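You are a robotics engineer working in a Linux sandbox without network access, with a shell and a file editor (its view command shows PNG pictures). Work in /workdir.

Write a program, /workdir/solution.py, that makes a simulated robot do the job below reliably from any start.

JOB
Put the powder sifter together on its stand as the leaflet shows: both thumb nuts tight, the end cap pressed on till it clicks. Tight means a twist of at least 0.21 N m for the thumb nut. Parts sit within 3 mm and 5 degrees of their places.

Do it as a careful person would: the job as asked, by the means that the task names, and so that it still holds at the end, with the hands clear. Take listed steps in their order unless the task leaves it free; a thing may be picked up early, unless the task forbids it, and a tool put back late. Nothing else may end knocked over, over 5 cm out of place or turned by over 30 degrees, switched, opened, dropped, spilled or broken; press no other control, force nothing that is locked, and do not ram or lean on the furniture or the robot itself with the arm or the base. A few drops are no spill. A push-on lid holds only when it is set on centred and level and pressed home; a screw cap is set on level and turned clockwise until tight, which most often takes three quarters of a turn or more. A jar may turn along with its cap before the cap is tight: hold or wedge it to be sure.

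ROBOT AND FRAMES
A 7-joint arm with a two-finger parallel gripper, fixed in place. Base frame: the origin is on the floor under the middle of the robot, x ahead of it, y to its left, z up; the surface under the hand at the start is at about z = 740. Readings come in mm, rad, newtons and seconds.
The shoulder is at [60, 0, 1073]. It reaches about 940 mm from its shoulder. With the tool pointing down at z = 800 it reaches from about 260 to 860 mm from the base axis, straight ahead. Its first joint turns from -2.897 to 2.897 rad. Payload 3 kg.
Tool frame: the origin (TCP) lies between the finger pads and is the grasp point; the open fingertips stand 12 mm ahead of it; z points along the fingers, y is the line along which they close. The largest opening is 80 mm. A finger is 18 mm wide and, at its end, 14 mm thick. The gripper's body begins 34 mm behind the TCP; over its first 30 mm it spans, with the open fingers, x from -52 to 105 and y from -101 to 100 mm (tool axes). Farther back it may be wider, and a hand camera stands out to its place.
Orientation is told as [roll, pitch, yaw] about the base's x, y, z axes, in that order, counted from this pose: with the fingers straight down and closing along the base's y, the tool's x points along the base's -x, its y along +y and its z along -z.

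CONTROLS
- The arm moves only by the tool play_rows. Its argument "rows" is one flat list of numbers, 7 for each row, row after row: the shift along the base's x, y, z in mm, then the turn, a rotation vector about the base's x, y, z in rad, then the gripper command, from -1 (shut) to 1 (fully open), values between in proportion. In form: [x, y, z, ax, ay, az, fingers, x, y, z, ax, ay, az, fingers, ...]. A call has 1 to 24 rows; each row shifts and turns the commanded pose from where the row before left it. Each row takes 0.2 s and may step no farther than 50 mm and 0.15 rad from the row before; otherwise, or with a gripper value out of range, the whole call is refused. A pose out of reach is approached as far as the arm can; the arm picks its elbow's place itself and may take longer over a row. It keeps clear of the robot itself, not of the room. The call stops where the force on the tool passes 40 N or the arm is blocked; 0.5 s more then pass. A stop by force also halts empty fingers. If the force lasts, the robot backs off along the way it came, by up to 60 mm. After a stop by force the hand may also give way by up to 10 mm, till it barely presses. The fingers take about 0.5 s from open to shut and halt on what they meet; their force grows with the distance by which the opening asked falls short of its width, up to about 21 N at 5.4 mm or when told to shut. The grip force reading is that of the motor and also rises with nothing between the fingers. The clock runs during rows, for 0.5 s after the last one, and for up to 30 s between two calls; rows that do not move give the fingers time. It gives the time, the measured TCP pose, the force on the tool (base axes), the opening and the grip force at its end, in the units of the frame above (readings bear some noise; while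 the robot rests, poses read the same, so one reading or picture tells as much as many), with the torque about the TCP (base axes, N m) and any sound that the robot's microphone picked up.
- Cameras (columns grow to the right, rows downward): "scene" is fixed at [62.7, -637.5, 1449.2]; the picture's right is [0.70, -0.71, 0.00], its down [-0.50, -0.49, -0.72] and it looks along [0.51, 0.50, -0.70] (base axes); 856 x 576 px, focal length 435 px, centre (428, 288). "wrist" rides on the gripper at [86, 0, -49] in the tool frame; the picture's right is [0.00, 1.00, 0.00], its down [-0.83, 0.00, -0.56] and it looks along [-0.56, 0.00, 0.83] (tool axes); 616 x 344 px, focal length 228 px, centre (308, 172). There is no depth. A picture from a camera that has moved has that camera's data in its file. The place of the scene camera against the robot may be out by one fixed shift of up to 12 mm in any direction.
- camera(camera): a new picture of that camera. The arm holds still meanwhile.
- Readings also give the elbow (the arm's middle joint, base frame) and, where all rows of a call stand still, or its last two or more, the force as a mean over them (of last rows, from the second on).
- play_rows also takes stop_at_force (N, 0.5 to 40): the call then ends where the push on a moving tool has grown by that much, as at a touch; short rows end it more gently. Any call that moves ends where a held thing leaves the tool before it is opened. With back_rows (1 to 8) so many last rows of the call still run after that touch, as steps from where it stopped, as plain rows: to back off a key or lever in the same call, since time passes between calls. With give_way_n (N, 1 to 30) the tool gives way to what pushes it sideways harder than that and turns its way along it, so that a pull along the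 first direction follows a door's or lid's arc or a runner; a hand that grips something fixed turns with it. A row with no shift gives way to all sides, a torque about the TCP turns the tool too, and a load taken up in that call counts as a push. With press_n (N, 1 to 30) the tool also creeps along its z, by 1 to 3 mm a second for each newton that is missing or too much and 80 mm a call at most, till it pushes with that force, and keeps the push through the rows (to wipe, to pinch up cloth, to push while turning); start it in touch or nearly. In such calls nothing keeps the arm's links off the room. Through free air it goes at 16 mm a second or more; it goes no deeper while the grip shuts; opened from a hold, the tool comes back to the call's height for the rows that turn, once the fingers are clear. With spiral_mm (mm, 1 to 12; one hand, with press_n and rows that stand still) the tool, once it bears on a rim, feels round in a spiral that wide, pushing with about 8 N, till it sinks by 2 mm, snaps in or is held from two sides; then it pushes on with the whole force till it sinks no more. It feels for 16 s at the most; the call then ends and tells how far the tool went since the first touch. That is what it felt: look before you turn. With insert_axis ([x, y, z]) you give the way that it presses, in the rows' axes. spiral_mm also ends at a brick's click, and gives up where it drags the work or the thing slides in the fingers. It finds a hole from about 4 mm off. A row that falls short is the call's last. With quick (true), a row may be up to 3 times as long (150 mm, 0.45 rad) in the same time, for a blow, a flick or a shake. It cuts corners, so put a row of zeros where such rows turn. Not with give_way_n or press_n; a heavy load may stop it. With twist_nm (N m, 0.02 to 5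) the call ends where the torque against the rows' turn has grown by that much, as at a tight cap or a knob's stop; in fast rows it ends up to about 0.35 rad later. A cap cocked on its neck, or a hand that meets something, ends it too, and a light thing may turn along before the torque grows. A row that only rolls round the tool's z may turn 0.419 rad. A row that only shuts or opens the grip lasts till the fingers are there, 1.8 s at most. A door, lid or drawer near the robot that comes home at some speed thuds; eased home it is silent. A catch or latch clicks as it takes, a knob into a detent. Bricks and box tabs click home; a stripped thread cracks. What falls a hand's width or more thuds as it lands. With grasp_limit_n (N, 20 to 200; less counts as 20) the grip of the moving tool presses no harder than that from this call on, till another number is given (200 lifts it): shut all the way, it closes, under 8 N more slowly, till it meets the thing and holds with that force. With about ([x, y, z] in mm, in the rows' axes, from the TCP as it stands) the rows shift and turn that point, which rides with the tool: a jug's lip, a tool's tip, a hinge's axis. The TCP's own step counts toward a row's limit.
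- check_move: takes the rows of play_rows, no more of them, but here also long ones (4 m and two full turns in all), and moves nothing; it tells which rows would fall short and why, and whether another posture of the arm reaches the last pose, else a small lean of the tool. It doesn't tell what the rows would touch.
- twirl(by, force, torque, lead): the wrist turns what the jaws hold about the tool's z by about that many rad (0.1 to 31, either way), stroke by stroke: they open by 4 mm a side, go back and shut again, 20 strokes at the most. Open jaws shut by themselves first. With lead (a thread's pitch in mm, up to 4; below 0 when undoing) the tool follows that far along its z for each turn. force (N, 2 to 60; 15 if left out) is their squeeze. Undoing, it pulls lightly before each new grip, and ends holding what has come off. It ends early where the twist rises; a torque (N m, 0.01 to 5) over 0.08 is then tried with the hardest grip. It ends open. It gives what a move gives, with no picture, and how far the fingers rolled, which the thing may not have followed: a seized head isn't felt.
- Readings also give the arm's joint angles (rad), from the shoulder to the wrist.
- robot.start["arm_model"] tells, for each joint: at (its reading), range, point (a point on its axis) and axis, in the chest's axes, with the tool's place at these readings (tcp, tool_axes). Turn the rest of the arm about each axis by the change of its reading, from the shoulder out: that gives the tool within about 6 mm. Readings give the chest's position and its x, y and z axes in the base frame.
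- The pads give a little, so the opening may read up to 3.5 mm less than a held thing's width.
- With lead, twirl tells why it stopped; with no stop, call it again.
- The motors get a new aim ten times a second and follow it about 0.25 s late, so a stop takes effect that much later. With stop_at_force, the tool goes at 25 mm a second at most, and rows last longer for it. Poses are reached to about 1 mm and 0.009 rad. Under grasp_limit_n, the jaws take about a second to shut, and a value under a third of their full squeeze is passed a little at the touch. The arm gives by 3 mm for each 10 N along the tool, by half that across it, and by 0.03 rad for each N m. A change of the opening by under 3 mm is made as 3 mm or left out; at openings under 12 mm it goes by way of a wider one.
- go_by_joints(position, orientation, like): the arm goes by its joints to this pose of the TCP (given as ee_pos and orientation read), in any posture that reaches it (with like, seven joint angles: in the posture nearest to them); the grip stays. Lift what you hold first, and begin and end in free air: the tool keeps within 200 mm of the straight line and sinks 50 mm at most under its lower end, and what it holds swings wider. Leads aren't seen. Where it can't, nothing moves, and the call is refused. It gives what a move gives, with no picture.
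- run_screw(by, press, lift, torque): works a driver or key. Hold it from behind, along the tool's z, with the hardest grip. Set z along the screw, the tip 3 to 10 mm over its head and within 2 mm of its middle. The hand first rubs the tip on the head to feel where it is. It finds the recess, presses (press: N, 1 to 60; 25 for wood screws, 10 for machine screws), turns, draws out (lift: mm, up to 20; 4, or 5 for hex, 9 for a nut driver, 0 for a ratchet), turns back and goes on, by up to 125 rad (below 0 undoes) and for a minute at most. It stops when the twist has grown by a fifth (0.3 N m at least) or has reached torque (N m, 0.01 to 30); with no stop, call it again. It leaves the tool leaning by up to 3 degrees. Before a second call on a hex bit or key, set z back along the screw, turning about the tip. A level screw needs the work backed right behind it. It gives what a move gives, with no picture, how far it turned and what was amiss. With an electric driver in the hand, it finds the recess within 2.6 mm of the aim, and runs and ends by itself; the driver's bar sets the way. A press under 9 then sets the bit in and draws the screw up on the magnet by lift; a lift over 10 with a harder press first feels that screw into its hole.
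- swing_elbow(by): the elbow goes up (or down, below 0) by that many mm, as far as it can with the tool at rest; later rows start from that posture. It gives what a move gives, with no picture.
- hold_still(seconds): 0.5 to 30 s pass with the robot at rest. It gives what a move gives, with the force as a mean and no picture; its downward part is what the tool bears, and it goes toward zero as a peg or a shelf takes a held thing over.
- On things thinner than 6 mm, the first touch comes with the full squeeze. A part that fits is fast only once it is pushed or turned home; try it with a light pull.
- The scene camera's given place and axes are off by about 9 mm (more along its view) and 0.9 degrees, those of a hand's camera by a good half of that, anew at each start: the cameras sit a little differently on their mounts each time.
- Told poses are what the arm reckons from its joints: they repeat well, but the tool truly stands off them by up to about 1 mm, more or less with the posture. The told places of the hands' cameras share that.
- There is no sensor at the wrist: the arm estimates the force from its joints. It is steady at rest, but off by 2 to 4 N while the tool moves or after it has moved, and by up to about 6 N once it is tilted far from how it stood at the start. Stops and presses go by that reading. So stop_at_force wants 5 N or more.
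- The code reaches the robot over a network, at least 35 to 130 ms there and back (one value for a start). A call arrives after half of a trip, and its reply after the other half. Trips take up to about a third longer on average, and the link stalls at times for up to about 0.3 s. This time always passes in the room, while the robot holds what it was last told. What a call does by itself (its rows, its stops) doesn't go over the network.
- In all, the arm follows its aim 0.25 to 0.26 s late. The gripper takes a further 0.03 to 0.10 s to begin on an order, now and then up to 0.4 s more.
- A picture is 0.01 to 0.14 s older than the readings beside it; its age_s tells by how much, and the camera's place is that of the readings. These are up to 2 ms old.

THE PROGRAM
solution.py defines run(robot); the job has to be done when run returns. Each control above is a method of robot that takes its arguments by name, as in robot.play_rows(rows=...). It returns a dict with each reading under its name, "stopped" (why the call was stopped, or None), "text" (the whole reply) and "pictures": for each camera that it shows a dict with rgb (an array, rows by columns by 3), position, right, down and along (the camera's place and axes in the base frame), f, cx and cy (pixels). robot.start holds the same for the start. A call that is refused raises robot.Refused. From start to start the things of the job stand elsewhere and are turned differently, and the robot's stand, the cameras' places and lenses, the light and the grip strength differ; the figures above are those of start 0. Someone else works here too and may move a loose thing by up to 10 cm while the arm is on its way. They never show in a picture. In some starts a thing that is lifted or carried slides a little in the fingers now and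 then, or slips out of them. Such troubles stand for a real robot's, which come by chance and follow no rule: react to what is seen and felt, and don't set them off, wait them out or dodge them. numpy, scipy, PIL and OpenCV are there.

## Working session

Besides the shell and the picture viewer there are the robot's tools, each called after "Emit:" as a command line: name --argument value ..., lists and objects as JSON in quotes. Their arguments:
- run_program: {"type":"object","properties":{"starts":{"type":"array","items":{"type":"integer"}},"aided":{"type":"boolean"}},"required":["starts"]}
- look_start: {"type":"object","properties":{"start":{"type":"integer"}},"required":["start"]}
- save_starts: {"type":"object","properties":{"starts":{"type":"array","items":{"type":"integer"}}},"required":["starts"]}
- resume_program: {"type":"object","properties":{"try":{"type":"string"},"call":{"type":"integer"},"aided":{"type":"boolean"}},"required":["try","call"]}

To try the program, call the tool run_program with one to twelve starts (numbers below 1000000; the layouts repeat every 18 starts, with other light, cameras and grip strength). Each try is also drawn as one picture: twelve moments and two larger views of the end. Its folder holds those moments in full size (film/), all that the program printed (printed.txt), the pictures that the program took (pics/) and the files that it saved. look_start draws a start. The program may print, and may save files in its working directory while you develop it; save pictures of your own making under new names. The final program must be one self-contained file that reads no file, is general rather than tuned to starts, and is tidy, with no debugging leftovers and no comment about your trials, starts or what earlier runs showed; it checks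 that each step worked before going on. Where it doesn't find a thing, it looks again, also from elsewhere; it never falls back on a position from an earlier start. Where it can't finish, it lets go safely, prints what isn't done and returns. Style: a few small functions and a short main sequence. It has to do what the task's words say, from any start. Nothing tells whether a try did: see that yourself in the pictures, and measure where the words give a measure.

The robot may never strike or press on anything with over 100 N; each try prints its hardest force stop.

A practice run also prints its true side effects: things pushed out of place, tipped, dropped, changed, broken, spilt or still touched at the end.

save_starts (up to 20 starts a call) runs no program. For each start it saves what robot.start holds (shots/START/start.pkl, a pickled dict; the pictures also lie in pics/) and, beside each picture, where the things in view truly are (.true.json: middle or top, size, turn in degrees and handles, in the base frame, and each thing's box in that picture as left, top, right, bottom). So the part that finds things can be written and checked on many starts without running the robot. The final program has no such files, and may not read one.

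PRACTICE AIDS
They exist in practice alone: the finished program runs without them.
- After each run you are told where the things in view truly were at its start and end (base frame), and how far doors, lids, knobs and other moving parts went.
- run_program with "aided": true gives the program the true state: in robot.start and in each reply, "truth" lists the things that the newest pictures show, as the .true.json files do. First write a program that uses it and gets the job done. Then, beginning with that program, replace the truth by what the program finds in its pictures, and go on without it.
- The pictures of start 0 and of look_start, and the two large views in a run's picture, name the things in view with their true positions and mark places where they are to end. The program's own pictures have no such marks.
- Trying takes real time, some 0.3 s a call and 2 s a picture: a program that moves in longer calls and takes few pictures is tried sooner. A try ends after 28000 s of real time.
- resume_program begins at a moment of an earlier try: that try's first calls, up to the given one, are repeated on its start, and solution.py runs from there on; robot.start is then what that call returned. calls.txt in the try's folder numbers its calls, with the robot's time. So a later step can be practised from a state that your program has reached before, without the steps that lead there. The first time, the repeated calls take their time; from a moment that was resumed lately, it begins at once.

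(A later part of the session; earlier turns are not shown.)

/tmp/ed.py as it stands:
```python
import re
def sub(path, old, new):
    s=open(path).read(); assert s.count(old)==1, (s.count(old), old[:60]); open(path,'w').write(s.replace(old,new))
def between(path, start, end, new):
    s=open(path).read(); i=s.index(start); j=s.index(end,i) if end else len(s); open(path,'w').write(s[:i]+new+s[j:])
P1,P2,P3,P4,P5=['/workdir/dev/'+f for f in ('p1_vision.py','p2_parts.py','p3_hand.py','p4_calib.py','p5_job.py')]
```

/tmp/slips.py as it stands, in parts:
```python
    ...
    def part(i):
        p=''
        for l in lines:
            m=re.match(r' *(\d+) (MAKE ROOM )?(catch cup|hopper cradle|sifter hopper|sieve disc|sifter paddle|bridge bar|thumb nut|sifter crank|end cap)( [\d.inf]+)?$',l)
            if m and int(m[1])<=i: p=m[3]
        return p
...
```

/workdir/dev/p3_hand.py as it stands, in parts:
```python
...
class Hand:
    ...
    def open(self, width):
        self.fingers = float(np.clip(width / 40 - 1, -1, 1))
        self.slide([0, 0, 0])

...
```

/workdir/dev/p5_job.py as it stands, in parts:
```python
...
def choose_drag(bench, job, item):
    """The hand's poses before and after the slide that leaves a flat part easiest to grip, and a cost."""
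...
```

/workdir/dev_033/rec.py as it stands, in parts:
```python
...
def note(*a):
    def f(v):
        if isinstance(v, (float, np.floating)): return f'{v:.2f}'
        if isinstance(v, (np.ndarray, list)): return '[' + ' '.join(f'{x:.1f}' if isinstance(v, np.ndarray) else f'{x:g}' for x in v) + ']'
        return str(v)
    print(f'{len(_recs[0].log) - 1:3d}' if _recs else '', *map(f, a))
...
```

```bash
cd /workdir; sed -n 830,1230p solution.py
```

```text
    seat, x: its place on the stand; entries: the heights above the seat at which it has to enter something;
    holds: where it can be gripped, best first; on: the part that it is centred on;
    proud: how far it stays above its seat till it is turned or pressed home.
    """
    return SimpleNamespace(part=part, seat=level(x, 0, seat), entries=entries, holds=holds, on=on, proud=proud)


def hold(at, width, ways=2, around=0.0):
    """A place for the TCP, what the opening reads there, and in how many ways the hand can be turned on it."""
    return [(level(yaw=around) @ level(*at, 2 * np.pi * way / ways), width) for way in range(ways)]


TIGHT = 0.21  # N m

STEPS = [
    step(CUP, 12, (6,), [hold((0, 0, 50), 53.5, 1)]),
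    step(CRADLE, 105, (87, 59.5), [hold((0, 41.8, 14), 10.5, around=a) for a in (0, 0.3, -0.3, 0.6, -0.6)]),
    step(HOPPER, 88, (13.5,), [hold((0, 42, 64), 3.5)], on=CRADLE),
    step(DISC, 120.5, (39.5,), [hold((0, 0, 30), 7.8, 1)]),
    step(PADDLE, 126, (32.5,), [hold((0, 0, 51.5), 9, ways) for ways in (4, 24)], on=DISC),
    step(BAR, 164.5, (32.5, 27.5, 24, 12), [hold((x, 0, 14), 23.8) for x in (0, 25, -25, 50, -50)]),
    step(NUT, 176.5, (15.5,), [hold((0, 0, 16), 27.8, 1)], x=-POST_X, proud=8),
    step(NUT, 176.5, (15.5,), [hold((0, 0, 16), 27.8, 1)], x=POST_X, proud=8),
    step(CRANK, 177, (20, 11.5), [hold((16, 0, 14), 21.8), hold((42, 0, 30), 15.5, 24)], on=BAR),
    step(CAP, 191, (7,), [hold((0, 0, 14), 17, 1)], on=CRANK, proud=1),
]


def turns(period):
    """The turns about z by multiples of period; by small steps if that is 0."""
    return [level(yaw=yaw) for yaw in np.arange(0, 2 * np.pi - 0.01, period or np.pi / 12)]


def grips(job):
    """The ways to hold the part, plainest first: the hand's pose in the part's frame, the openings and a cost."""
    found = [SimpleNamespace(pose=raised(T, 8 * abs(lean)) @ pose(turn=(0, lean, 0)), width=width,
                             opening=min(width + 20, 76), cost=8 * rank + (250 if job.part is CRADLE else 150) * abs(lean))
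             for rank, ways in enumerate(job.holds) for T, width in ways for lean in np.radians(span(28, 7))]
    return sorted(found, key=lambda grip: grip.cost)


# ---------------------------------------------------------------- what lies where

# Where the camera looks when it searches the table: x and y from the stand, and the turn from straight on.
OUTLOOKS = [(-290, 20, 0), (0, 20, 0), (290, 20, 0), (330, 90, 2.0), (0, 110, 2.9), (-330, 90, -1.2),
            (-250, -110, 1.2), (0, -120, 0.4), (250, -110, -1.0)]


def thing(part, T):
    return SimpleNamespace(part=part, pose=T)


def footprint(item):
    return carry(item.pose, np.vstack([points for colour, points in item.part.patches if colour != "table"]))[:, :2]


def bounds(views, stand):
    """Points on what bounds the bare table: the leaning leaflet, the tubs and the wall behind the stand, and its two ends."""
    xs, ys = span(640, 10), np.arange(190, 620, 5)
    spots = carry(stand, grid(xs, ys, [0]))
    bare = np.max([sample(v.colour("table"), v.pixels(carry(inv(v.camera), spots))) for v in views], axis=0)
    _, labels, stats, _ = cv2.connectedComponentsWithStats((bare > 0.7).reshape(len(xs), -1).astype(np.uint8), connectivity=4)
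    covered = (stats[labels, cv2.CC_STAT_AREA] < 200) | (labels == 0) | (ys > 500)
    feet = ys[cv2.morphologyEx(covered.astype(np.uint8), cv2.MORPH_OPEN, np.ones((5, 21))).argmax(1)]
    back = [(x, min(y + 0.55 * z, 545), z) for x, y in zip(xs, feet) for z in range(0, 280, 10)]
    return carry(stand, np.vstack([back, grid(xs[[0, -1]], span(400, 20), np.arange(0, 600, 20))]))


def points_of(things):
    return np.vstack([np.zeros((0, 3))] + [carry(t.pose, t.part.cloud) for t in things])


def cells(points):
    """Where the points lie on a map of the floor in centimetres."""
    return tuple(np.clip(np.round(points[:, :2] / 10).astype(int) + 150, 0, 299).T)


def relief(points, room):
    """A map of how high the points stand within room (cm) of each place."""
    heights = np.full((300, 300), TABLE_Z)
    np.maximum.at(heights, cells(points), points[:, 2])
    return cv2.dilate(heights, cv2.getStructuringElement(cv2.MORPH_ELLIPSE, (2 * room + 1, 2 * room + 1)))


class Bench:
    """What is known of the stand, the parts on it, the things around it and the load in the hand."""

    def __init__(self, hand):
        self.hand, self.loose, self.built, self.idle, self.barred, self.load = hand, [], [], [], [], None
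        guess = find_stand(hand)
        hand.unwind()
        self.stand, views = calibrate(hand, guess)
        self.backdrop = bounds(views + self.survey(), self.stand)

    def holding(self):
        return self.load is not None and self.hand.width > 0.55 * self.load.width

    def fixed(self):
        return [thing(STAND, self.stand), *self.built]

    def things(self, but=None):
        return [t for t in self.fixed() + self.idle + self.loose if t is not but]

    def lacks(self, part):
        return sum(t.part is part for t in self.loose + self.built) < sum(job.part is part for job in STEPS)

    def forget(self, item):
        self.loose = [t for t in self.loose if t is not item]

    def surroundings(self, at, things):
        """The points that a hand coming straight down to that place has to keep clear of."""
        points = np.vstack([self.backdrop] + [points_of(things) - drop * UP for drop in range(0, 200, 40)])
        return points[(norm(points[:, :2] - at[:2], axis=1) < 330) & (points[:, 2] > max(at[2] - 20, TABLE_Z - 5))]

    def vacant(self, new, but=None):
        """Whether no other known thing lies in that place."""
        return all(np.mean(norm(footprint(new)[:, None] - footprint(other), axis=2).min(1) < 12) < 0.25
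                   for other in self.fixed() + self.loose if other is not but)

    def room(self, points, but=None):
        """How far the points are from all things, seen from above."""
        low = self.backdrop[self.backdrop[:, 2] < TABLE_Z + 15]
        return cKDTree(np.vstack([low, points_of(self.things(but))])[:, :2]).query(points[:, :2])[0]

    def clear_spot(self, but=None):
        """A roomy spot beside the stand, handy for the arm and well in from the table's edges."""
        places = grid(np.r_[-475:-199:25, 200:476:25], np.arange(-100, 151, 25), [0])
        spots = carry(self.stand, places)
        far = np.maximum(np.abs(norm((spots - SHOULDER)[:, :2], axis=1) - 550) - 110, 0)
        return spots[(np.minimum(self.room(spots, but), 135) - far - np.abs(places - (0, 50, 0)) @ (0.05, 0.1, 0)).argmax()]

    def penalty(self, T):
        """A cost for hand poses like those that have met something before."""
        return 200 * sum(norm((T - old)[:3, 3]) < 20 and norm(turn_of(inv(old) @ T)) < 0.4 for old in self.barred)

    def look(self):
        carried = [thing(self.load.part, self.hand.pose @ self.load.held)] if self.load else []
        return self.hand.look([(t.part.shape, t.pose) for t in self.fixed() + carried])

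    def look_at(self, target, swing, distance):
        """A picture of target from that side, taken from higher up if things are in the hand's way."""
        goal = within_reach(looking_at(target, bearing(target) + swing, distance))
        for _ in range(12):
            if gaps(goal, 80, self.surroundings(goal[:3, 3], self.things())).min() < 25:
                goal = within_reach(raised(goal, 20))
        self.travel(goal)
        return self.look()

    def travel(self, goal, opening=80):
        """To goal, and again in the plain posture if an empty hand gets there with the upper arm wound up."""
        self.cross(goal, opening)
        if self.load is None and abs(self.hand.reply["joint angles"][2]) > 1.3:
            self.hand.unwind()
            self.cross(goal, opening)

    def cross(self, goal, opening):
        """To goal, over the top of everything, where the fingers take that opening; a hand that leans far goes upright."""
        way, points = [self.hand.pose, goal], points_of(self.things())
        a, b = (T[:2, 3] for T in way)
        share = np.clip((points[:, :2] - a) @ (b - a) / max(norm(b - a) ** 2, 1), 0, 1)
        near = norm(points[:, :2] - a - np.outer(share, b - a), axis=1) < 160
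        if max(map(lean_of, way)) > 0.55:
            way[1:1] = [level(*T[:3, 3], yaw_of(T)) for T in way]
        load = carry(self.load.held, self.load.part.cloud) if self.load else np.zeros((1, 3))
        below = max(10, *[-(load @ T[2, :3]).min() for T in way])
        height = max(points[near, 2].max(initial=TABLE_Z + 90) + 30 + below, goal[2, 3])
        way = [raised(T, max(height - T[2, 3], 0)) for T in way]
        if opening > self.hand.width + 5:
            self.follow([], within_reach(way[0]))
        self.hand.fingers = opening / 40 - 1
        self.follow(self.hand.line(way, 42)[1:], goal)
        self.hand.raise_elbow()

    def convey(self, goal):
        """Turns the load and takes it to goal no higher than need be, so that it has little way to fall."""
        start, fixed = self.hand.pose, points_of(self.fixed() + self.idle)
        turned = pose(start[:3, 3]) @ level(yaw=twist_of(goal) - twist_of(start)) @ pose(-start[:3, 3]) @ start
        way = self.hand.line([within_reach(turned), raised(goal, start[2, 3] - goal[2, 3])], 40)
        # Loose parts are given more room, as someone may have moved them.
        ground = np.maximum(relief(np.vstack([fixed, self.backdrop]), 3) + 20, relief(points_of(self.loose), 11) + 12)
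        ground = np.minimum(ground, fixed[:, 2].max() + 30)
        under = np.vstack([underside(self.hand.width), carry(self.load.held, self.load.part.cloud)])
        lifts = [max((ground[cells(carry(T, under))] - carry(T, under)[:, 2]).max(), fixed[:, 2].max() + 70 - arm_at(T)[0][2], 0)
                 for T in way]
        lifts = maximum_filter1d(lifts, 3)
        self.follow([raised(T, lift) for T, lift in zip(way, lifts)], goal)
        self.hand.raise_elbow()

    def follow(self, way, goal):
        stopped = self.hand.move(*map(within_reach, way), goal, stride=42)
        if stopped or norm((self.hand.pose - goal)[:3, 3]) > 40:
            raise Trouble(f"the arm was stopped on its way ({stopped or 'out of reach'})")

    def survey(self):
        """Looks over the table, from as many sides as it takes to see all the parts that are not yet fitted."""
        wanted, out = [job.part for job in STEPS[len(self.built):]], yaw_of(self.stand) + np.pi / 2
        views, found = [], [(0.35, t) for t in self.loose]
        for x, y, swing in OUTLOOKS:
            self.travel(within_reach(looking_at(carry(self.stand, (x, y, 0)), out + swing, 400, np.radians(72))))
            views.append(self.look())
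            found += [(score, thing(part, T)) for part in {p.name: p for p in wanted}.values()
                      for score, T in search(views[-1], part, self.stand[:3, 3], 620) if score > 0.25]
            self.loose, sure = [], 0
            for score, new in sorted(found, key=lambda f: -f[0]):
                if self.lacks(new.part) and self.vacant(new):
                    self.loose.append(new)
                    sure += score > 0.5
            if len(views) >= 3 and sure == len(wanted):
                break
        return views

    def spot(self, view, item):
        """Finds the item in the picture, where it was or where someone may have put it; tells whether it is there."""
        around = item.pose[:3, 3] - item.part.foot * UP
        found = [(score - norm((T - item.pose)[:2, 3]) / 1000, T) for score, T in search(view, item.part, around, 130)
                 if self.vacant(thing(item.part, T), but=item)]
        T, share = fit_level([view], item.part, item.pose, reach=3)
        score, T = max(found + [(0.7 * share, T)], key=lambda f: f[0])
        if score > 0.33:
            turned = wrap(yaw_of(T) - yaw_of(item.pose), item.part.period) if item.part.period else 0.0
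            item.pose = level(*T[:3, 3], yaw_of(item.pose) + turned)
        return score > 0.33


# ---------------------------------------------------------------- picking up

def easiest(poses, width, points):
    """The least awkward of these hand poses, with its cost."""
    return min(((T, awkwardness(T, width, points)) for T in poses), key=lambda option: option[1])


def choose_grip(bench, job, item, things, seat=None):
    """The grip that is least awkward among those things, and at the seat if one is given; and its cost."""
    here = bench.surroundings(item.pose[:3, 3], things)
    there = None if seat is None else bench.surroundings(seat[:3, 3], things)
    best, lowest = None, np.inf
    for grip in grips(job):
        if grip.cost >= lowest:
            break
        ways = [turn @ grip.pose for turn in turns(job.part.period)]
        T, cost = min(((T, grip.cost + bench.penalty(T) + awkwardness(T, grip.opening, here)) for T in item.pose @ ways),
                      key=lambda option: option[1])
        if cost < lowest and seat is not None:
            cost += easiest(seat @ ways, grip.width + 10, there)[1]
        if cost < lowest:
            best, lowest, grip.pose = grip, cost, inv(item.pose) @ T
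    return best, lowest


def approach(bench, job, item, seat):
    """Brings the open fingers just over the item and returns the grip to take."""
    hand, part = bench.hand, job.part
    for _ in range(4):
        planned = item.pose
        grip, cost = choose_grip(bench, job, item, bench.things(but=item), seat)
        if cost > 500:
            raise Trouble(f"the hand cannot get at the {part.name}")
        over = part.height - grip.pose[2, 3] + 12 + 10 * lean_of(grip.pose)
        bench.travel(within_reach(raised(planned @ grip.pose, over + 75)), grip.opening)
        far = bench.look()
        if not bench.spot(far, item):
            break
        for other in bench.loose:
            if other is not item and norm((other.pose - item.pose)[:2, 3]) < 200:
                bench.spot(far, other)
        if norm(carry(item.pose, part.cloud) - carry(planned, part.cloud), axis=1).max() > 8:
            continue
        hand.move(within_reach(raised(item.pose @ grip.pose, over + 10)), stride=25)
        near = bench.look()
        T = fit_level([far, near], part, item.pose, reach=3, rise=0.7)[0]
        share = fit_level([near], part, T, reach=2)[1]
        if share > 0.4:
            item.pose = T
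            return grip
    bench.forget(item)
    raise Trouble(f"the {part.name} is not where it was seen")


def sight_load(view, load):
    """Finds how the load lies in the fingers: as it was taken, sunk and tipped, or slid in any way.

    The unknowns are 6 numbers in the hand's frame, how far the load has sunk and its spin about its own axis.
    """
    def moved(x):
        return pose(x[:3] + x[6] * view.hand[2, :3] + PINCH, x[3:6]) @ pose(-PINCH) @ load.taken @ level(yaw=x[7])

    def sweep(x, ahead=0.0, tip=0.0, sink=0.0, spin=0.0):
        xs = x + grid(span(ahead, 0.5), [0], [0], [0], span(tip, 0.02), [0], span(sink, 0.5) - sink / 3, span(spin, 0.005))
        likely = likeness([view], load.part.shape, view.hand @ np.array([moved(x) for x in xs]), 1.5)
        return xs[(likely - np.abs(xs) @ (0.005, 0, 0, 0, 0.1, 0, 0, 0.1)).argmax()]

    def fit(x, spread, reaches=(3, 2, 1.5, 1, 1, 1)):
        prior = x * (0, 0, 0, 0, 1, 0, 0, 1) * (np.abs(x) > 0.1)
        return refine(lambda x: [(view, load.part.shape, view.hand @ moved(x))], x, spread, reaches, prior)

    firm, share = fit(np.zeros(8), (0.25, 0.6, 0.15, 0.003, 0.002, 0.01, 0.01, 1e-4))
    sunk, better = fit(sweep(np.zeros(8), tip=0.56, sink=18), (0.25, 0.6, 0.15, 0.003, 0.006, 0.01, 5, 1e-4))
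    x, best = (sunk, better) if better > share + 0.1 else (firm, share)
    starts = []
    if max(share, better) < 0.75:
        spins = span(0.6, 0.3) if load.part is PADDLE else [0]
        starts = [sunk + spin * np.eye(8)[7] for spin in sorted(spins, key=abs)] + [sweep(np.zeros(8), ahead=7, sink=12)]
    for start in starts:
        slid, better = fit(sweep(start, spin=0.15), (1, 1, 0.15, 0.03, 0.03, 0.01, 3, 0.03), (5, 3, 2, 1.5, 1, 1))
        if better > max(best + 0.12, 0.62):
            x, best = slid, better
    load.held = moved(x)
    if x is not firm:
        load.taken = load.held


def check_load(bench):
    """Makes sure that the load is still in the fingers and sees how it lies there; returns the picture."""
    if not bench.holding():
        raise Trouble(f"the {bench.load.part.name} is not in the fingers")
    view = bench.look()
    sight_load(view, bench.load)
    return view


def take(bench, item, grip, goal):
    """Shuts the fingers on the item, which draws it to their middle, and lifts it."""
    hand = bench.hand
    hand.open(0)
    held = pose((0, (inv(goal) @ hand.pose)[1, 3], 0)) @ inv(hand.pose) @ item.pose
    bench.load = SimpleNamespace(part=item.part, width=grip.width, taken=held, held=held, home=item.pose)
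    bench.forget(item)
    hand.slide([5, 10, 10, 10])
    check_load(bench)


def pick(bench, job, item, seat=None):
    """Takes the item off the table, in a grip that suits the seat."""
    hand, part = bench.hand, job.part
    grip = approach(bench, job, item, seat)
    goal = item.pose @ grip.pose
    hand.settle(raised(goal, hand.pose[2, 3] - goal[2, 3]), tries=3)
    if hand.slide([(goal[2, 3] - hand.pose[2, 3]) / 8] * 8, stop_at_force=10):
        bench.forget(item)
        bench.barred.append(goal)
        raise Trouble(f"the hand met something over the {part.name}")
    if part is PADDLE and not bench.idle:
        bench.idle.append(thing(BLOCK, item.pose))
    take(bench, item, grip, goal)


# ---------------------------------------------------------------- seating

# Offsets that are tried in turn when a part does not go in.
NUDGES = [(0, 0), (0, 0), (1, 0), (-1, 0), (0, 1), (0, -1), (1.4, 1.4), (-1.4, -1.4), (1.4, -1.4), (-1.4, 1.4)]


def sight_stand_shift(bench, view):
    """The shift by which the picture shows the stand, and all on it, off its known place."""
    def shifted(x):
        return bench.stand @ level(*x) @ inv(bench.stand)

    x, _ = refine(lambda x: [(view, t.part.shape, shifted(x) @ t.pose) for t in bench.fixed()], np.zeros(4), (1, 1, 0.3, 0.003))
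    return shifted(x)


def sight_seat_shift(bench, job, view):
    """The same for the seat of a part, which follows the part that it is centred on."""
    shift = sight_stand_shift(bench, view)
    for base in (t for t in bench.built if t.part is job.on):
        x, _ = refine(lambda x: [(view, base.part.shape, level(*x) @ shift @ base.pose)], np.zeros(2), (0.5, 0.5))
        off = (level(*x) @ shift @ base.pose - shift @ bench.stand @ job.seat)[:2, 3]
        shift = level(*off) @ shift
    return shift


def lower(hand, height, entries):
    """Lets the hand down by a little more than height, slowly past the entries, till it meets something."""
    steps = []
    while height > -3:
        steps.append(-1.0 if any(-2.5 < height - entry < 3 for entry in entries) else -2.5)
        height += steps[-1]
    hand.slide(steps, stop_at_force=6)


def put(bench, places, entries, proud=0.0, sight=lambda view: np.eye(4)):
    """Carries the load to the handiest of these poses, lets it down and lets go; returns the pose."""
    hand, load = bench.hand, bench.load
    points = bench.surroundings(places[0][:3, 3], bench.things())
    goal, cost = easiest([T @ inv(load.held) for T in places], load.width + 10, points)
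    if cost > 500:
        raise Trouble(f"the {load.part.name} cannot be put in place in this grip")
    planned, height, hint = goal @ load.held, entries[0], np.zeros(3)
    bench.convey(raised(goal, height + 16))
    for nudge in NUDGES:
        place = sight(check_load(bench)) @ planned
        hand.settle(place @ pose(hint + (*nudge, height + 4)) @ inv(load.held))
        before = inv(place) @ hand.pose @ load.held
        lower(hand, before[2, 3], (*entries, proud))
        known = load.held
        check_load(bench)
        if (inv(place) @ hand.pose @ load.held)[2, 3] < -4:  # the picture misleads: nothing lies that far under its seat
            load.held = load.taken = known
        off = inv(place) @ hand.pose @ load.held
        if -4 < off[2, 3] < proud + 2.5 and norm(off[:2, 3]) < 3 and lean_of(off) < 0.06:
            hand.open(load.width + 10)
```

```bash
cd /workdir; sed -n 1230,1590p solution.py
```

```text
            hand.open(load.width + 10)
            bench.load = None
            return place
        guided = (off - before)[:3, 3] * (1, 1, 0)
        if norm(guided) > 0.7:
            hint = np.clip(off[:3, 3] * (1, 1, 0) + 0.5 * guided, -2.5, 2.5)
        height = min(off[2, 3] + load.part.radius * lean_of(off) if off[2, 3] > 0 else np.inf, entries[0] + 3)
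        hand.slide([2, 3, 3])
    raise Trouble(f"the {load.part.name} does not go into its place")


def tighten(hand, job, seat):
    """Runs the nut down its stud, then turns it on with the hardest grip till the twist is well over the mark."""
    hand.open(42)
    hand.settle(level(*seat[:2, 3], seat[2, 3] + job.proud + job.part.height + 2, yaw_of(hand.pose)))
    for _ in range(4):
        reply = hand.call("twirl", by=31, torque=TIGHT, lead=1.25)
        if reply["stopped"]:
            break
    for _ in range(3):
        hand.settle(level(*seat[:2, 3], seat[2, 3] + job.part.height + 1, bearing(seat[:3, 3]) + 1.2))
        hand.open(0)
        twists = [hand.reply["wrist_torque"][2]]
        while len(twists) < 15 and max(twists) - twists[0] < 2.4 * TIGHT:
            hand.play([np.r_[0, 0, 0, 0, 0, -0.06]])
            twists.append(hand.reply["wrist_torque"][2])
        hand.open(42)
        rest = (twists[0] + hand.reply["wrist_torque"][2]) / 2
        if max(twists) - rest > 1.4 * TIGHT:
            return
    raise Trouble("a thumb nut does not get tight")


def press(hand, job, seat):
    """Presses the cap home with the shut fingertips, harder and harder till it has clicked."""
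    hand.slide([5, 10, 10])
    hand.open(0)
    hand.settle(level(*seat[:2, 3], seat[2, 3] + job.proud + job.part.height + 18, yaw_of(hand.pose)))
    hand.slide([-1.5] * 10, stop_at_force=6)
    for force in (14, 20, 25, 30):
        hand.slide([0] * 4, press_n=force)
        if "snap" in hand.sounds or "click" in hand.sounds:
            break
    else:
        raise Trouble("the end cap does not click")
    hand.slide([3, 5])
    hand.open(60)


def confirm(bench, job, seat):
    """Draws the hand back and checks in a picture, from another side if need be, that the part sits in its place."""
    hand = bench.hand
    hand.slide([5, 10, 15])
    for swing in (None, 1.2, 0.0):
        view = bench.look() if swing is None else bench.look_at(seat[:3, 3], swing, 220)
        shift = sight_stand_shift(bench, view)
        T, share = fit_level([view], job.part, seat, reach=3, rise=0.7)
        off = inv(shift @ bench.stand @ job.seat) @ T
        turned = wrap(yaw_of(off), job.part.period) if job.part.period else 0.0
        if share > 0.4 and shows(view, job.part, T) and norm(off[:3, 3]) < 3 and abs(turned) < np.radians(4):
            bench.built.append(thing(job.part, inv(shift) @ T))
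            return
    raise Trouble(f"the {job.part.name} does not sit in its place")


# ---------------------------------------------------------------- parts that have fallen

# Holds that serve only to turn a part over.
SPARE_HOLDS = {
    CUP.name: [hold((0, 0, 14), 53.5, 1)],
    CRADLE.name: [hold((66, 0, 7), 23.4)],
    HOPPER.name: [hold((0, 0, 20), 70, 1)],
    CRANK.name: [hold((0, 21, 6), 64, around=-np.pi / 2)],
}


def stray_spots(bench, views, part):
    """Places on the table where the part's colours show and no known thing accounts for them, likeliest first."""
    xs, ys = span(640, 3), span(330, 3)
    spots = carry(bench.stand, grid(xs, ys, [np.ptp(part.cloud, axis=0).min() / 2.5]))
    tallies = np.zeros((3, len(spots)))
    for view in views:
        free = np.ones(view.rgb.shape[:2], np.float32)
        for t in bench.loose + bench.idle + bench.built:
            cv2.fillConvexPoly(free, cv2.convexHull(view.pixels(carry(inv(view.camera) @ t.pose, t.part.cloud)).astype(np.int32)), 0)
        own = np.max([view.colour(colour) for colour, _ in part.patches if colour != "table"], axis=0)
        masks = np.dstack([free, free * own, free * view.colour("table")])
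        tallies += sample(masks, view.pixels(carry(inv(view.camera), spots))).T * view.clear(spots)
    looks, own, bare = tallies.reshape(3, len(xs), -1)
    blobs = cv2.morphologyEx((own > 0.45 * looks + 0.1).astype(np.uint8), cv2.MORPH_CLOSE, np.ones((5, 5)))
    _, _, stats, middles = cv2.connectedComponentsWithStats(blobs)
    bare = cv2.blur(bare, (45, 45)) / cv2.blur(looks + 1e-3, (45, 45))
    found = []
    for area, (column, row) in zip(9 * stats[1:, cv2.CC_STAT_AREA], np.round(middles[1:]).astype(int)):
        full = np.prod(np.sort(np.ptp(part.cloud, axis=0))[1:]) * 0.5
        found.append((bare[row, column] * min(area / full, full / area) ** 0.5, carry(bench.stand, (xs[row], ys[column], 0))))
    found = sorted((f for f in found if 200 < norm((f[1] - SHOULDER)[:2]) < 860), key=lambda f: -f[0])[:4]
    return [spot for score, spot in found if score > 0.12]


def inspect(bench, part, spots):
    """Looks at these spots from three sides each till the part is plainly seen; returns its likeliest pose, or None."""
    found = []
    for spot in spots:
        views = [bench.look_at(spot, swing, 170 + part.radius) for swing in (2.9, 0.8, -1.3)]
        on_base = np.all(np.abs(carry(inv(bench.stand), spot)[:2]) < (110, 60))
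        found.append(max((fit_fallen(views, part, spot + z * UP) for z in (0, BASE_TOP)[:1 + on_base]), key=lambda f: f[1]))
        if found[-1][1] > 0.58:
            break
    T, share = max(found, key=lambda f: f[1], default=(None, 0))
    return T if share > 0.45 else None


def sight_in_seat(bench, job):
    """The pose of a part that has dropped into its seat, turned any way."""
    seat = raised(bench.stand @ job.seat, job.proud)
    views = [bench.look_at(seat[:3, 3], swing, 220) for swing in (1.2, 0.0)]
    T, share = max((fit_level(views, job.part, seat @ turn, reach=5, rise=0.7) for turn in turns(0)), key=lambda f: f[1])
    if share < 0.55 or not any(shows(view, job.part, T) for view in views):
        raise Trouble(f"the {job.part.name} is not to be seen")
    return T


def stands(item):
    height = item.pose[2, 3] - TABLE_Z
    return lean_of(item.pose) < 0.05 and min(abs(height), abs(height - BASE_TOP)) < 3.5


def clear_of_table(T, opening):
    """The hand pose, raised if need be till the fingertips are just clear of the table."""
    return raised(T, max(TABLE_Z + 2.5 - T[2, 3] + np.abs(T[2, :3]) @ (9, opening / 2 + 14, 12), 0))


def choose_turn(bench, job, item, spot):
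    """The grip on a fallen part, and the hand's pose at the spot, that together bring it nearest to upright."""
    part, here = item.part, bench.surroundings(item.pose[:3, 3], bench.things(but=item))
    here, options = np.vstack([here, points_of([item])]), []
    for rank, ways in enumerate(job.holds + SPARE_HOLDS.get(part.name, [])):
        for (T, width), turn, lean in product(ways, turns(part.period), span(np.pi, 0.07)):
            opening = min(width + 20, 80)
            goal = item.pose @ turn @ raised(T, min(part.height - 5 - T[2, 3], 0)) @ pose(turn=(0, lean, 0)) @ pose(5 * UP)
            if lean_of(goal) < 1.2 and abs(goal[2, 1]) < 0.3 and reachable(goal @ pose(45 * UP)):
                goal, wanted = clear_of_table(goal, opening), goal
                cost = 8 * rank + 300 * goal[2, 1] ** 2 + 30 * lean_of(goal) + 6 * max(goal[2, 3] - wanted[2, 3] - 3, 0) ** 2
                cost += bench.penalty(goal) + awkwardness(goal, opening, here)
                options.append((cost, SimpleNamespace(pose=inv(item.pose) @ goal, width=width, opening=opening)))
    best = (np.inf, None, None)
    for (cost, grip), lean in product([option for option in options if option[0] < 500], span(1.0, 0.05)):
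        askew = level(*spot, bearing(spot) + np.pi / 2 - 0.5 * np.sign(lean))
        T = resting(part, askew @ pose(turn=(0, lean, 0)) @ inv(grip.pose), spot[2] + 1)
        release = clear_of_table(raised(T, 6 * min(lean_of(T), 1)) @ grip.pose, grip.opening)
        best = min(best, (cost + awkwardness(release, grip.opening, np.zeros((0, 3))) + 1100 * lean_of(T), grip, release),
                   key=lambda option: option[0])
    if best[0] > 1100 * lean_of(item.pose) + 400:
        raise Trouble(f"the hand cannot get at the fallen {part.name}")
    _, grip, release = best
    middle = pose(carry(release @ inv(grip.pose), part.cloud).mean(0) * (1, 1, 0))
    releases = [level(*spot[:2]) @ turn @ inv(middle) @ release for turn in turns(0)]
    if lean_of(release @ inv(grip.pose)) > 0.5:
        releases = [T for T in releases if abs(np.cos(twist_of(T))) < 0.55]
    return grip, easiest(releases, grip.opening, bench.surroundings(spot, bench.things(but=item)))[0]


def choose_roll(bench, job, item, spot):
    """The same for the bar on its edge, which is set down tipped sideways, so that it sinks onto its face."""
    here, middle = bench.surroundings(item.pose[:3, 3], bench.things(but=item)), carry(item.pose, (0, 0, 6))
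    poses = [level(*middle, yaw_of(item.pose) + way) @ level(x, 0, 16) @ pose(turn=(0, lean, 0))
             for way, x, lean in product((0, np.pi), span(40, 20), span(0.3, 0.15))]
    goal = min(poses, key=lambda T: awkwardness(T, 32, here) + bench.penalty(T) + 200 * lean_of(T) + norm(T[:3, 3] - middle))
    if awkwardness(goal, 32, here) > 500:
        raise Trouble(f"the hand cannot get at the fallen {job.part.name}")
    grip = SimpleNamespace(pose=inv(item.pose) @ goal, width=11.8, opening=32)
    on_edge = level(yaw=-yaw_of(goal)) @ pose(-middle) @ item.pose
    releases = [resting(job.part, pose(spot) @ turn @ pose(turn=(roll, 0, 0)) @ on_edge, spot[2]) @ grip.pose
                for turn in turns(0) for roll in (-0.57, 0.57)]
    release = easiest(releases, 32, bench.surroundings(spot, bench.things(but=item)))[0]
    return grip, raised(release, max(3 - gaps(release, 32, np.zeros((0, 3))).min(), 0))


def stand_up(bench, job, item):
    """Takes a fallen part to a clear spot and lets it go there as upright as the hand can turn it; returns the spot."""
    hand, spot = bench.hand, bench.clear_spot(but=item)
    on_edge = item.part is BAR and abs(item.pose[2, 1]) > 0.7
    grip, release = (choose_roll if on_edge else choose_turn)(bench, job, item, spot)
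    bench.barred.append(item.pose @ grip.pose)
    bench.travel(item.pose @ grip.pose @ pose(50 * UP), grip.opening)
    item.pose, share = fit_free([bench.look()], item.part, item.pose, (1.5, 1.5, 0.3, 0.01, 0.01, 0.01))
    goal = clear_of_table(item.pose @ grip.pose, grip.opening)
    hand.settle(goal @ pose(35 * UP), tries=3)
    if share < 0.35 or hand.move(goal, stride=4, stop_at_force=10):
        raise Trouble(f"the fingers do not get round the fallen {item.part.name}")
    take(bench, item, grip, goal)
    bench.barred.pop()
    bench.travel(raised(release, 20), 0)
    hand.settle(raised(release, 20), tries=1)
    hand.move(release, stride=2.5, stop_at_force=6)
    bench.load = None
    bench.loose.append(item)
    item.pose = release @ inv(grip.pose)
    hand.open(grip.opening)
    hand.move(hand.pose @ pose(50 * UP), stride=10)
    return spot


def right(bench, job, item):
    """Turns the item till it stands."""
    for turns_left in range(4, -1, -1):
        if stands(item):
            item.pose = level(*item.pose[:3, 3], yaw_of(item.pose))
            return
        T = inspect(bench, item.part, [stand_up(bench, job, item)]) if turns_left else None
        if T is None:
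            bench.forget(item)
            raise Trouble(f"the {item.part.name} does not stay upright")
        item.pose = T


def recover(bench, part):
    """Looks over the table afresh; if that part has gone astray, finds it however it lies and stands it up."""
    bench.loose = [t for t in bench.loose if stands(t)]
    job = next(job for job in STEPS[len(bench.built):] if job.part is part)
    known = [t.pose for t in bench.loose if t.part is part]
    views, spots = bench.survey(), []
    for t in bench.loose:
        if t.part is part and all(norm((t.pose - T)[:2, 3]) > 8 for T in known):
            spots.append(np.r_[t.pose[:2, 3], bench.stand[2, 3]])
            bench.forget(t)
    while bench.lacks(part):
        seen = [spots.pop()] if spots else []
        T = inspect(bench, part, seen + stray_spots(bench, views, part))
        if T is None:
            bench.loose.insert(0, thing(part, sight_in_seat(bench, job)))
            return
        bench.loose.append(thing(part, T))
        right(bench, job, bench.loose[-1])


# ---------------------------------------------------------------- the job

def set_down(bench, places):
    """Stands the load on the table, or the paddle on its peg, at the handiest of these poses."""
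    part = bench.load.part
    bench.loose.append(thing(part, put(bench, places, (16,))))
    bench.hand.slide([5, 10, 20])


def choose_drag(bench, job, item):
    """The hand's poses before and after the slide that leaves a flat part easiest to grip, and a cost."""
    part, others, cloud = item.part, bench.things(but=item), carry(item.pose, item.part.cloud)
    here = bench.surroundings(item.pose[:3, 3], others)
    tops = np.vstack([points for colour, points in part.patches if colour != "table"])
    tops = tops[np.unique(np.round(tops[:, :2] / 20), axis=0, return_index=True)[1]]
    touches = [pose(top) @ turn @ pose(turn=(0, lean, 0)) @ pose((-9 * np.sign(lean), 0, 12))
               for top, turn, lean in product(carry(item.pose, tops[tops[:, 2] < 20]), turns(0), span(0.75, 0.25))]
    points = np.vstack([here, cloud[part.cloud[:, 2] > 20]])
    touches = sorted(touches, key=lambda T: awkwardness(T, 0, points) + bench.penalty(T) + 30 * lean_of(T))[:30]
    room, options = min(bench.room(cloud, but=item).min(), 15) - 2, [(None, None, np.inf)]
    for turn, length in product(turns(np.pi / 8), (45, 90)):
        way = [pose(share * length * turn[:3, 0]) for share in (0, 0.25, 0.5, 0.75, 1)]
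        after = thing(part, way[-1] @ item.pose)
        if (touches and carry(inv(bench.stand), after.pose[:3, 3])[1] > -110
                and all(bench.room(carry(shift, cloud), but=item).min() > room for shift in way)):
            costs = [max(awkwardness(shift @ T, 0, here) for shift in way) + bench.penalty(T) + 30 * lean_of(T) for T in touches]
            if min(costs) < 400:
                touch, gripping = touches[np.argmin(costs)], choose_grip(bench, job, after, others, bench.stand @ job.seat)[1]
                options.append((touch, way[-1] @ touch, min(costs) + min(gripping, 900 - length)))
    return min(options, key=lambda option: option[2])


def drag(bench, job, item):
    """Slides a flat part that the hand cannot grip to a handier place, with the shut fingertips on its top."""
    hand, (touch, end, cost) = bench.hand, choose_drag(bench, job, item)
    if touch is None:
        return
    bench.barred.append(touch)
    bench.travel(within_reach(raised(touch, 50)), 0)
    hand.settle(raised(touch, 15), tries=2)
    lower(hand, 18, ())
    if abs((hand.pose - touch)[2, 3]) < 6:
        hand.move(pose((end - touch)[:3, 3]) @ hand.pose, stride=5, press_n=8, insert_axis=[0, 0, -1])
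        item.pose = pose((hand.pose - touch)[:3, 3] * (1, 1, 0)) @ item.pose
    hand.slide([5, 10, 20])


def make_room(bench):
    """Moves parts to a clear spot while that is easy, if they would be hard to fit from where they lie."""
    for index, job in list(enumerate(STEPS))[len(bench.built):]:
        earlier = STEPS[len(bench.built):index]
        for item in [t for t in bench.loose if t.part is job.part and t.part is not PADDLE]:
            others = [t for t in bench.loose if t is not item and all(t.part is not e.part for e in earlier)]
            then = bench.fixed() + bench.idle + others + [thing(e.part, bench.stand @ e.seat) for e in earlier]
            cost = choose_grip(bench, job, item, then, bench.stand @ job.seat)[1]
            if cost > 170 and choose_grip(bench, job, item, bench.things(but=item))[1] < min(cost - 80, 170 if earlier else 500):
                pick(bench, job, item)
                places = pose(bench.clear_spot()) @ turns(0)
                room = np.array([bench.room(carry(T, job.part.cloud)).min() for T in places])
                set_down(bench, places[room >= min(room.max(), 35) - 5])
            elif cost > 500 and not earlier:
                drag(bench, job, item)


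def let_go(bench):
    """Puts the load back where it came from, or else down where the hand is, and lifts the open hand clear."""
    hand = bench.hand
    if bench.holding():
        hand.slide([5, 10, 20])
        if lean_of(bench.load.home) < 0.05:
            with suppress(Trouble):
                set_down(bench, [bench.load.home])
    if bench.holding():
        lower(hand, carry(hand.pose @ bench.load.held, bench.load.part.cloud)[:, 2].min() - bench.stand[2, 3], ())
    bench.load = None
    hand.open(hand.width + 10)
    hand.slide([10, 20, 30])


def seat_part(bench, job):
    """Brings a part to its seat, and tries again after a fresh look round if something goes amiss."""
    seat, suspect = bench.stand @ job.seat, None
    for attempts_left in range(5, -1, -1):
        try:
            if suspect:
                recover(bench, suspect)
            if suspect or not bench.built:
                make_room(bench)
            item = next((t for t in bench.loose if t.part is job.part), None)
            if item is None:
                raise Trouble(f"the {job.part.name} is not to be seen")
            pick(bench, job, item, seat)
            bench.hand.sounds = ""
            place = put(bench, [seat @ turn for turn in turns(job.part.period)], job.entries, job.proud,
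                        lambda view: sight_seat_shift(bench, job, view))
            if not job.proud:
                confirm(bench, job, place)
            return place
        except Trouble as trouble:
            if not attempts_left:
                raise
            suspect = bench.load.part if bench.load else job.part
            let_go(bench)


def run(robot):
    bench = None
    try:
        bench = Bench(Hand(robot))
        for job in STEPS:
            seat = seat_part(bench, job)
            if job.proud:
                (tighten if job.part is NUT else press)(bench.hand, job, seat)
                confirm(bench, job, seat)
        bench.hand.slide([30, 30, 30])
        print("The sifter is put together.")
    except (Trouble, robot.Refused) as trouble:
        left = [job.part.name for job in STEPS[len(bench.built) if bench else 0:]]
        print(f"Stopped: {trouble}. Not done: {', '.join(left)}.")
        if bench:
            let_go(bench)
```

```bash
cd /workdir; python3 - <<'E'
exec(open('/tmp/ed.py').read())
sub(P5, "hand, (touch, end, cost) = bench.hand, choose_drag(bench, job, item)", "hand, (touch, end, cost) = bench.hand, choose_drag(bench, job, item)")
E
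grep -n "def drag" -A 16 dev/p5_job.py
```

```text
707:def drag(bench, job, item):
708-    """Slides a flat part that the hand cannot grip to a handier place, with the shut fingertips on its top."""
709-    hand, (touch, end, cost) = bench.hand, choose_drag(bench, job, item)
710-    if touch is None:
711-        return
712-    note("DRAG", job.part.name, cost, carry(inv(item.pose), touch[:3, 3]), (end - touch)[:3, 3], np.degrees(lean_of(touch)), twist_of(touch))
713-    bench.barred.append(touch)
714-    bench.travel(within_reach(raised(touch, 50)), 0)
715-    hand.settle(raised(touch, 15), tries=2)
716-    lower(hand, 18, ())
717-    note("  touched", (hand.pose - touch)[:3, 3], hand.force, hand.reply["stopped"])
718-    if abs((hand.pose - touch)[2, 3]) < 6:
719-        hand.move(pose((end - touch)[:3, 3]) @ hand.pose, stride=5, press_n=8, insert_axis=[0, 0, -1])
720-        item.pose = pose((hand.pose - touch)[:3, 3] * (1, 1, 0)) @ item.pose
721-    note("  dragged", (hand.pose - end)[:3, 3], hand.force, hand.reply["stopped"], item.pose[:3, 3])
722-    hand.slide([5, 10, 20])
723-
```

```bash
cd /workdir; python3 - <<'E'
exec(open('/tmp/ed.py').read())
sub(P5, "hand, (touch, end, cost) = bench.hand, choose_drag(bench, job, item)", "hand, (touch, end, _) = bench.hand, choose_drag(bench, job, item)")
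sub(P5, 'note("DRAG", job.part.name, cost, carry', 'note("DRAG", job.part.name, carry')
E
python3 dev/final.py; cp solution.py final_038.py
```

```text
1588 lines; longest 135
```

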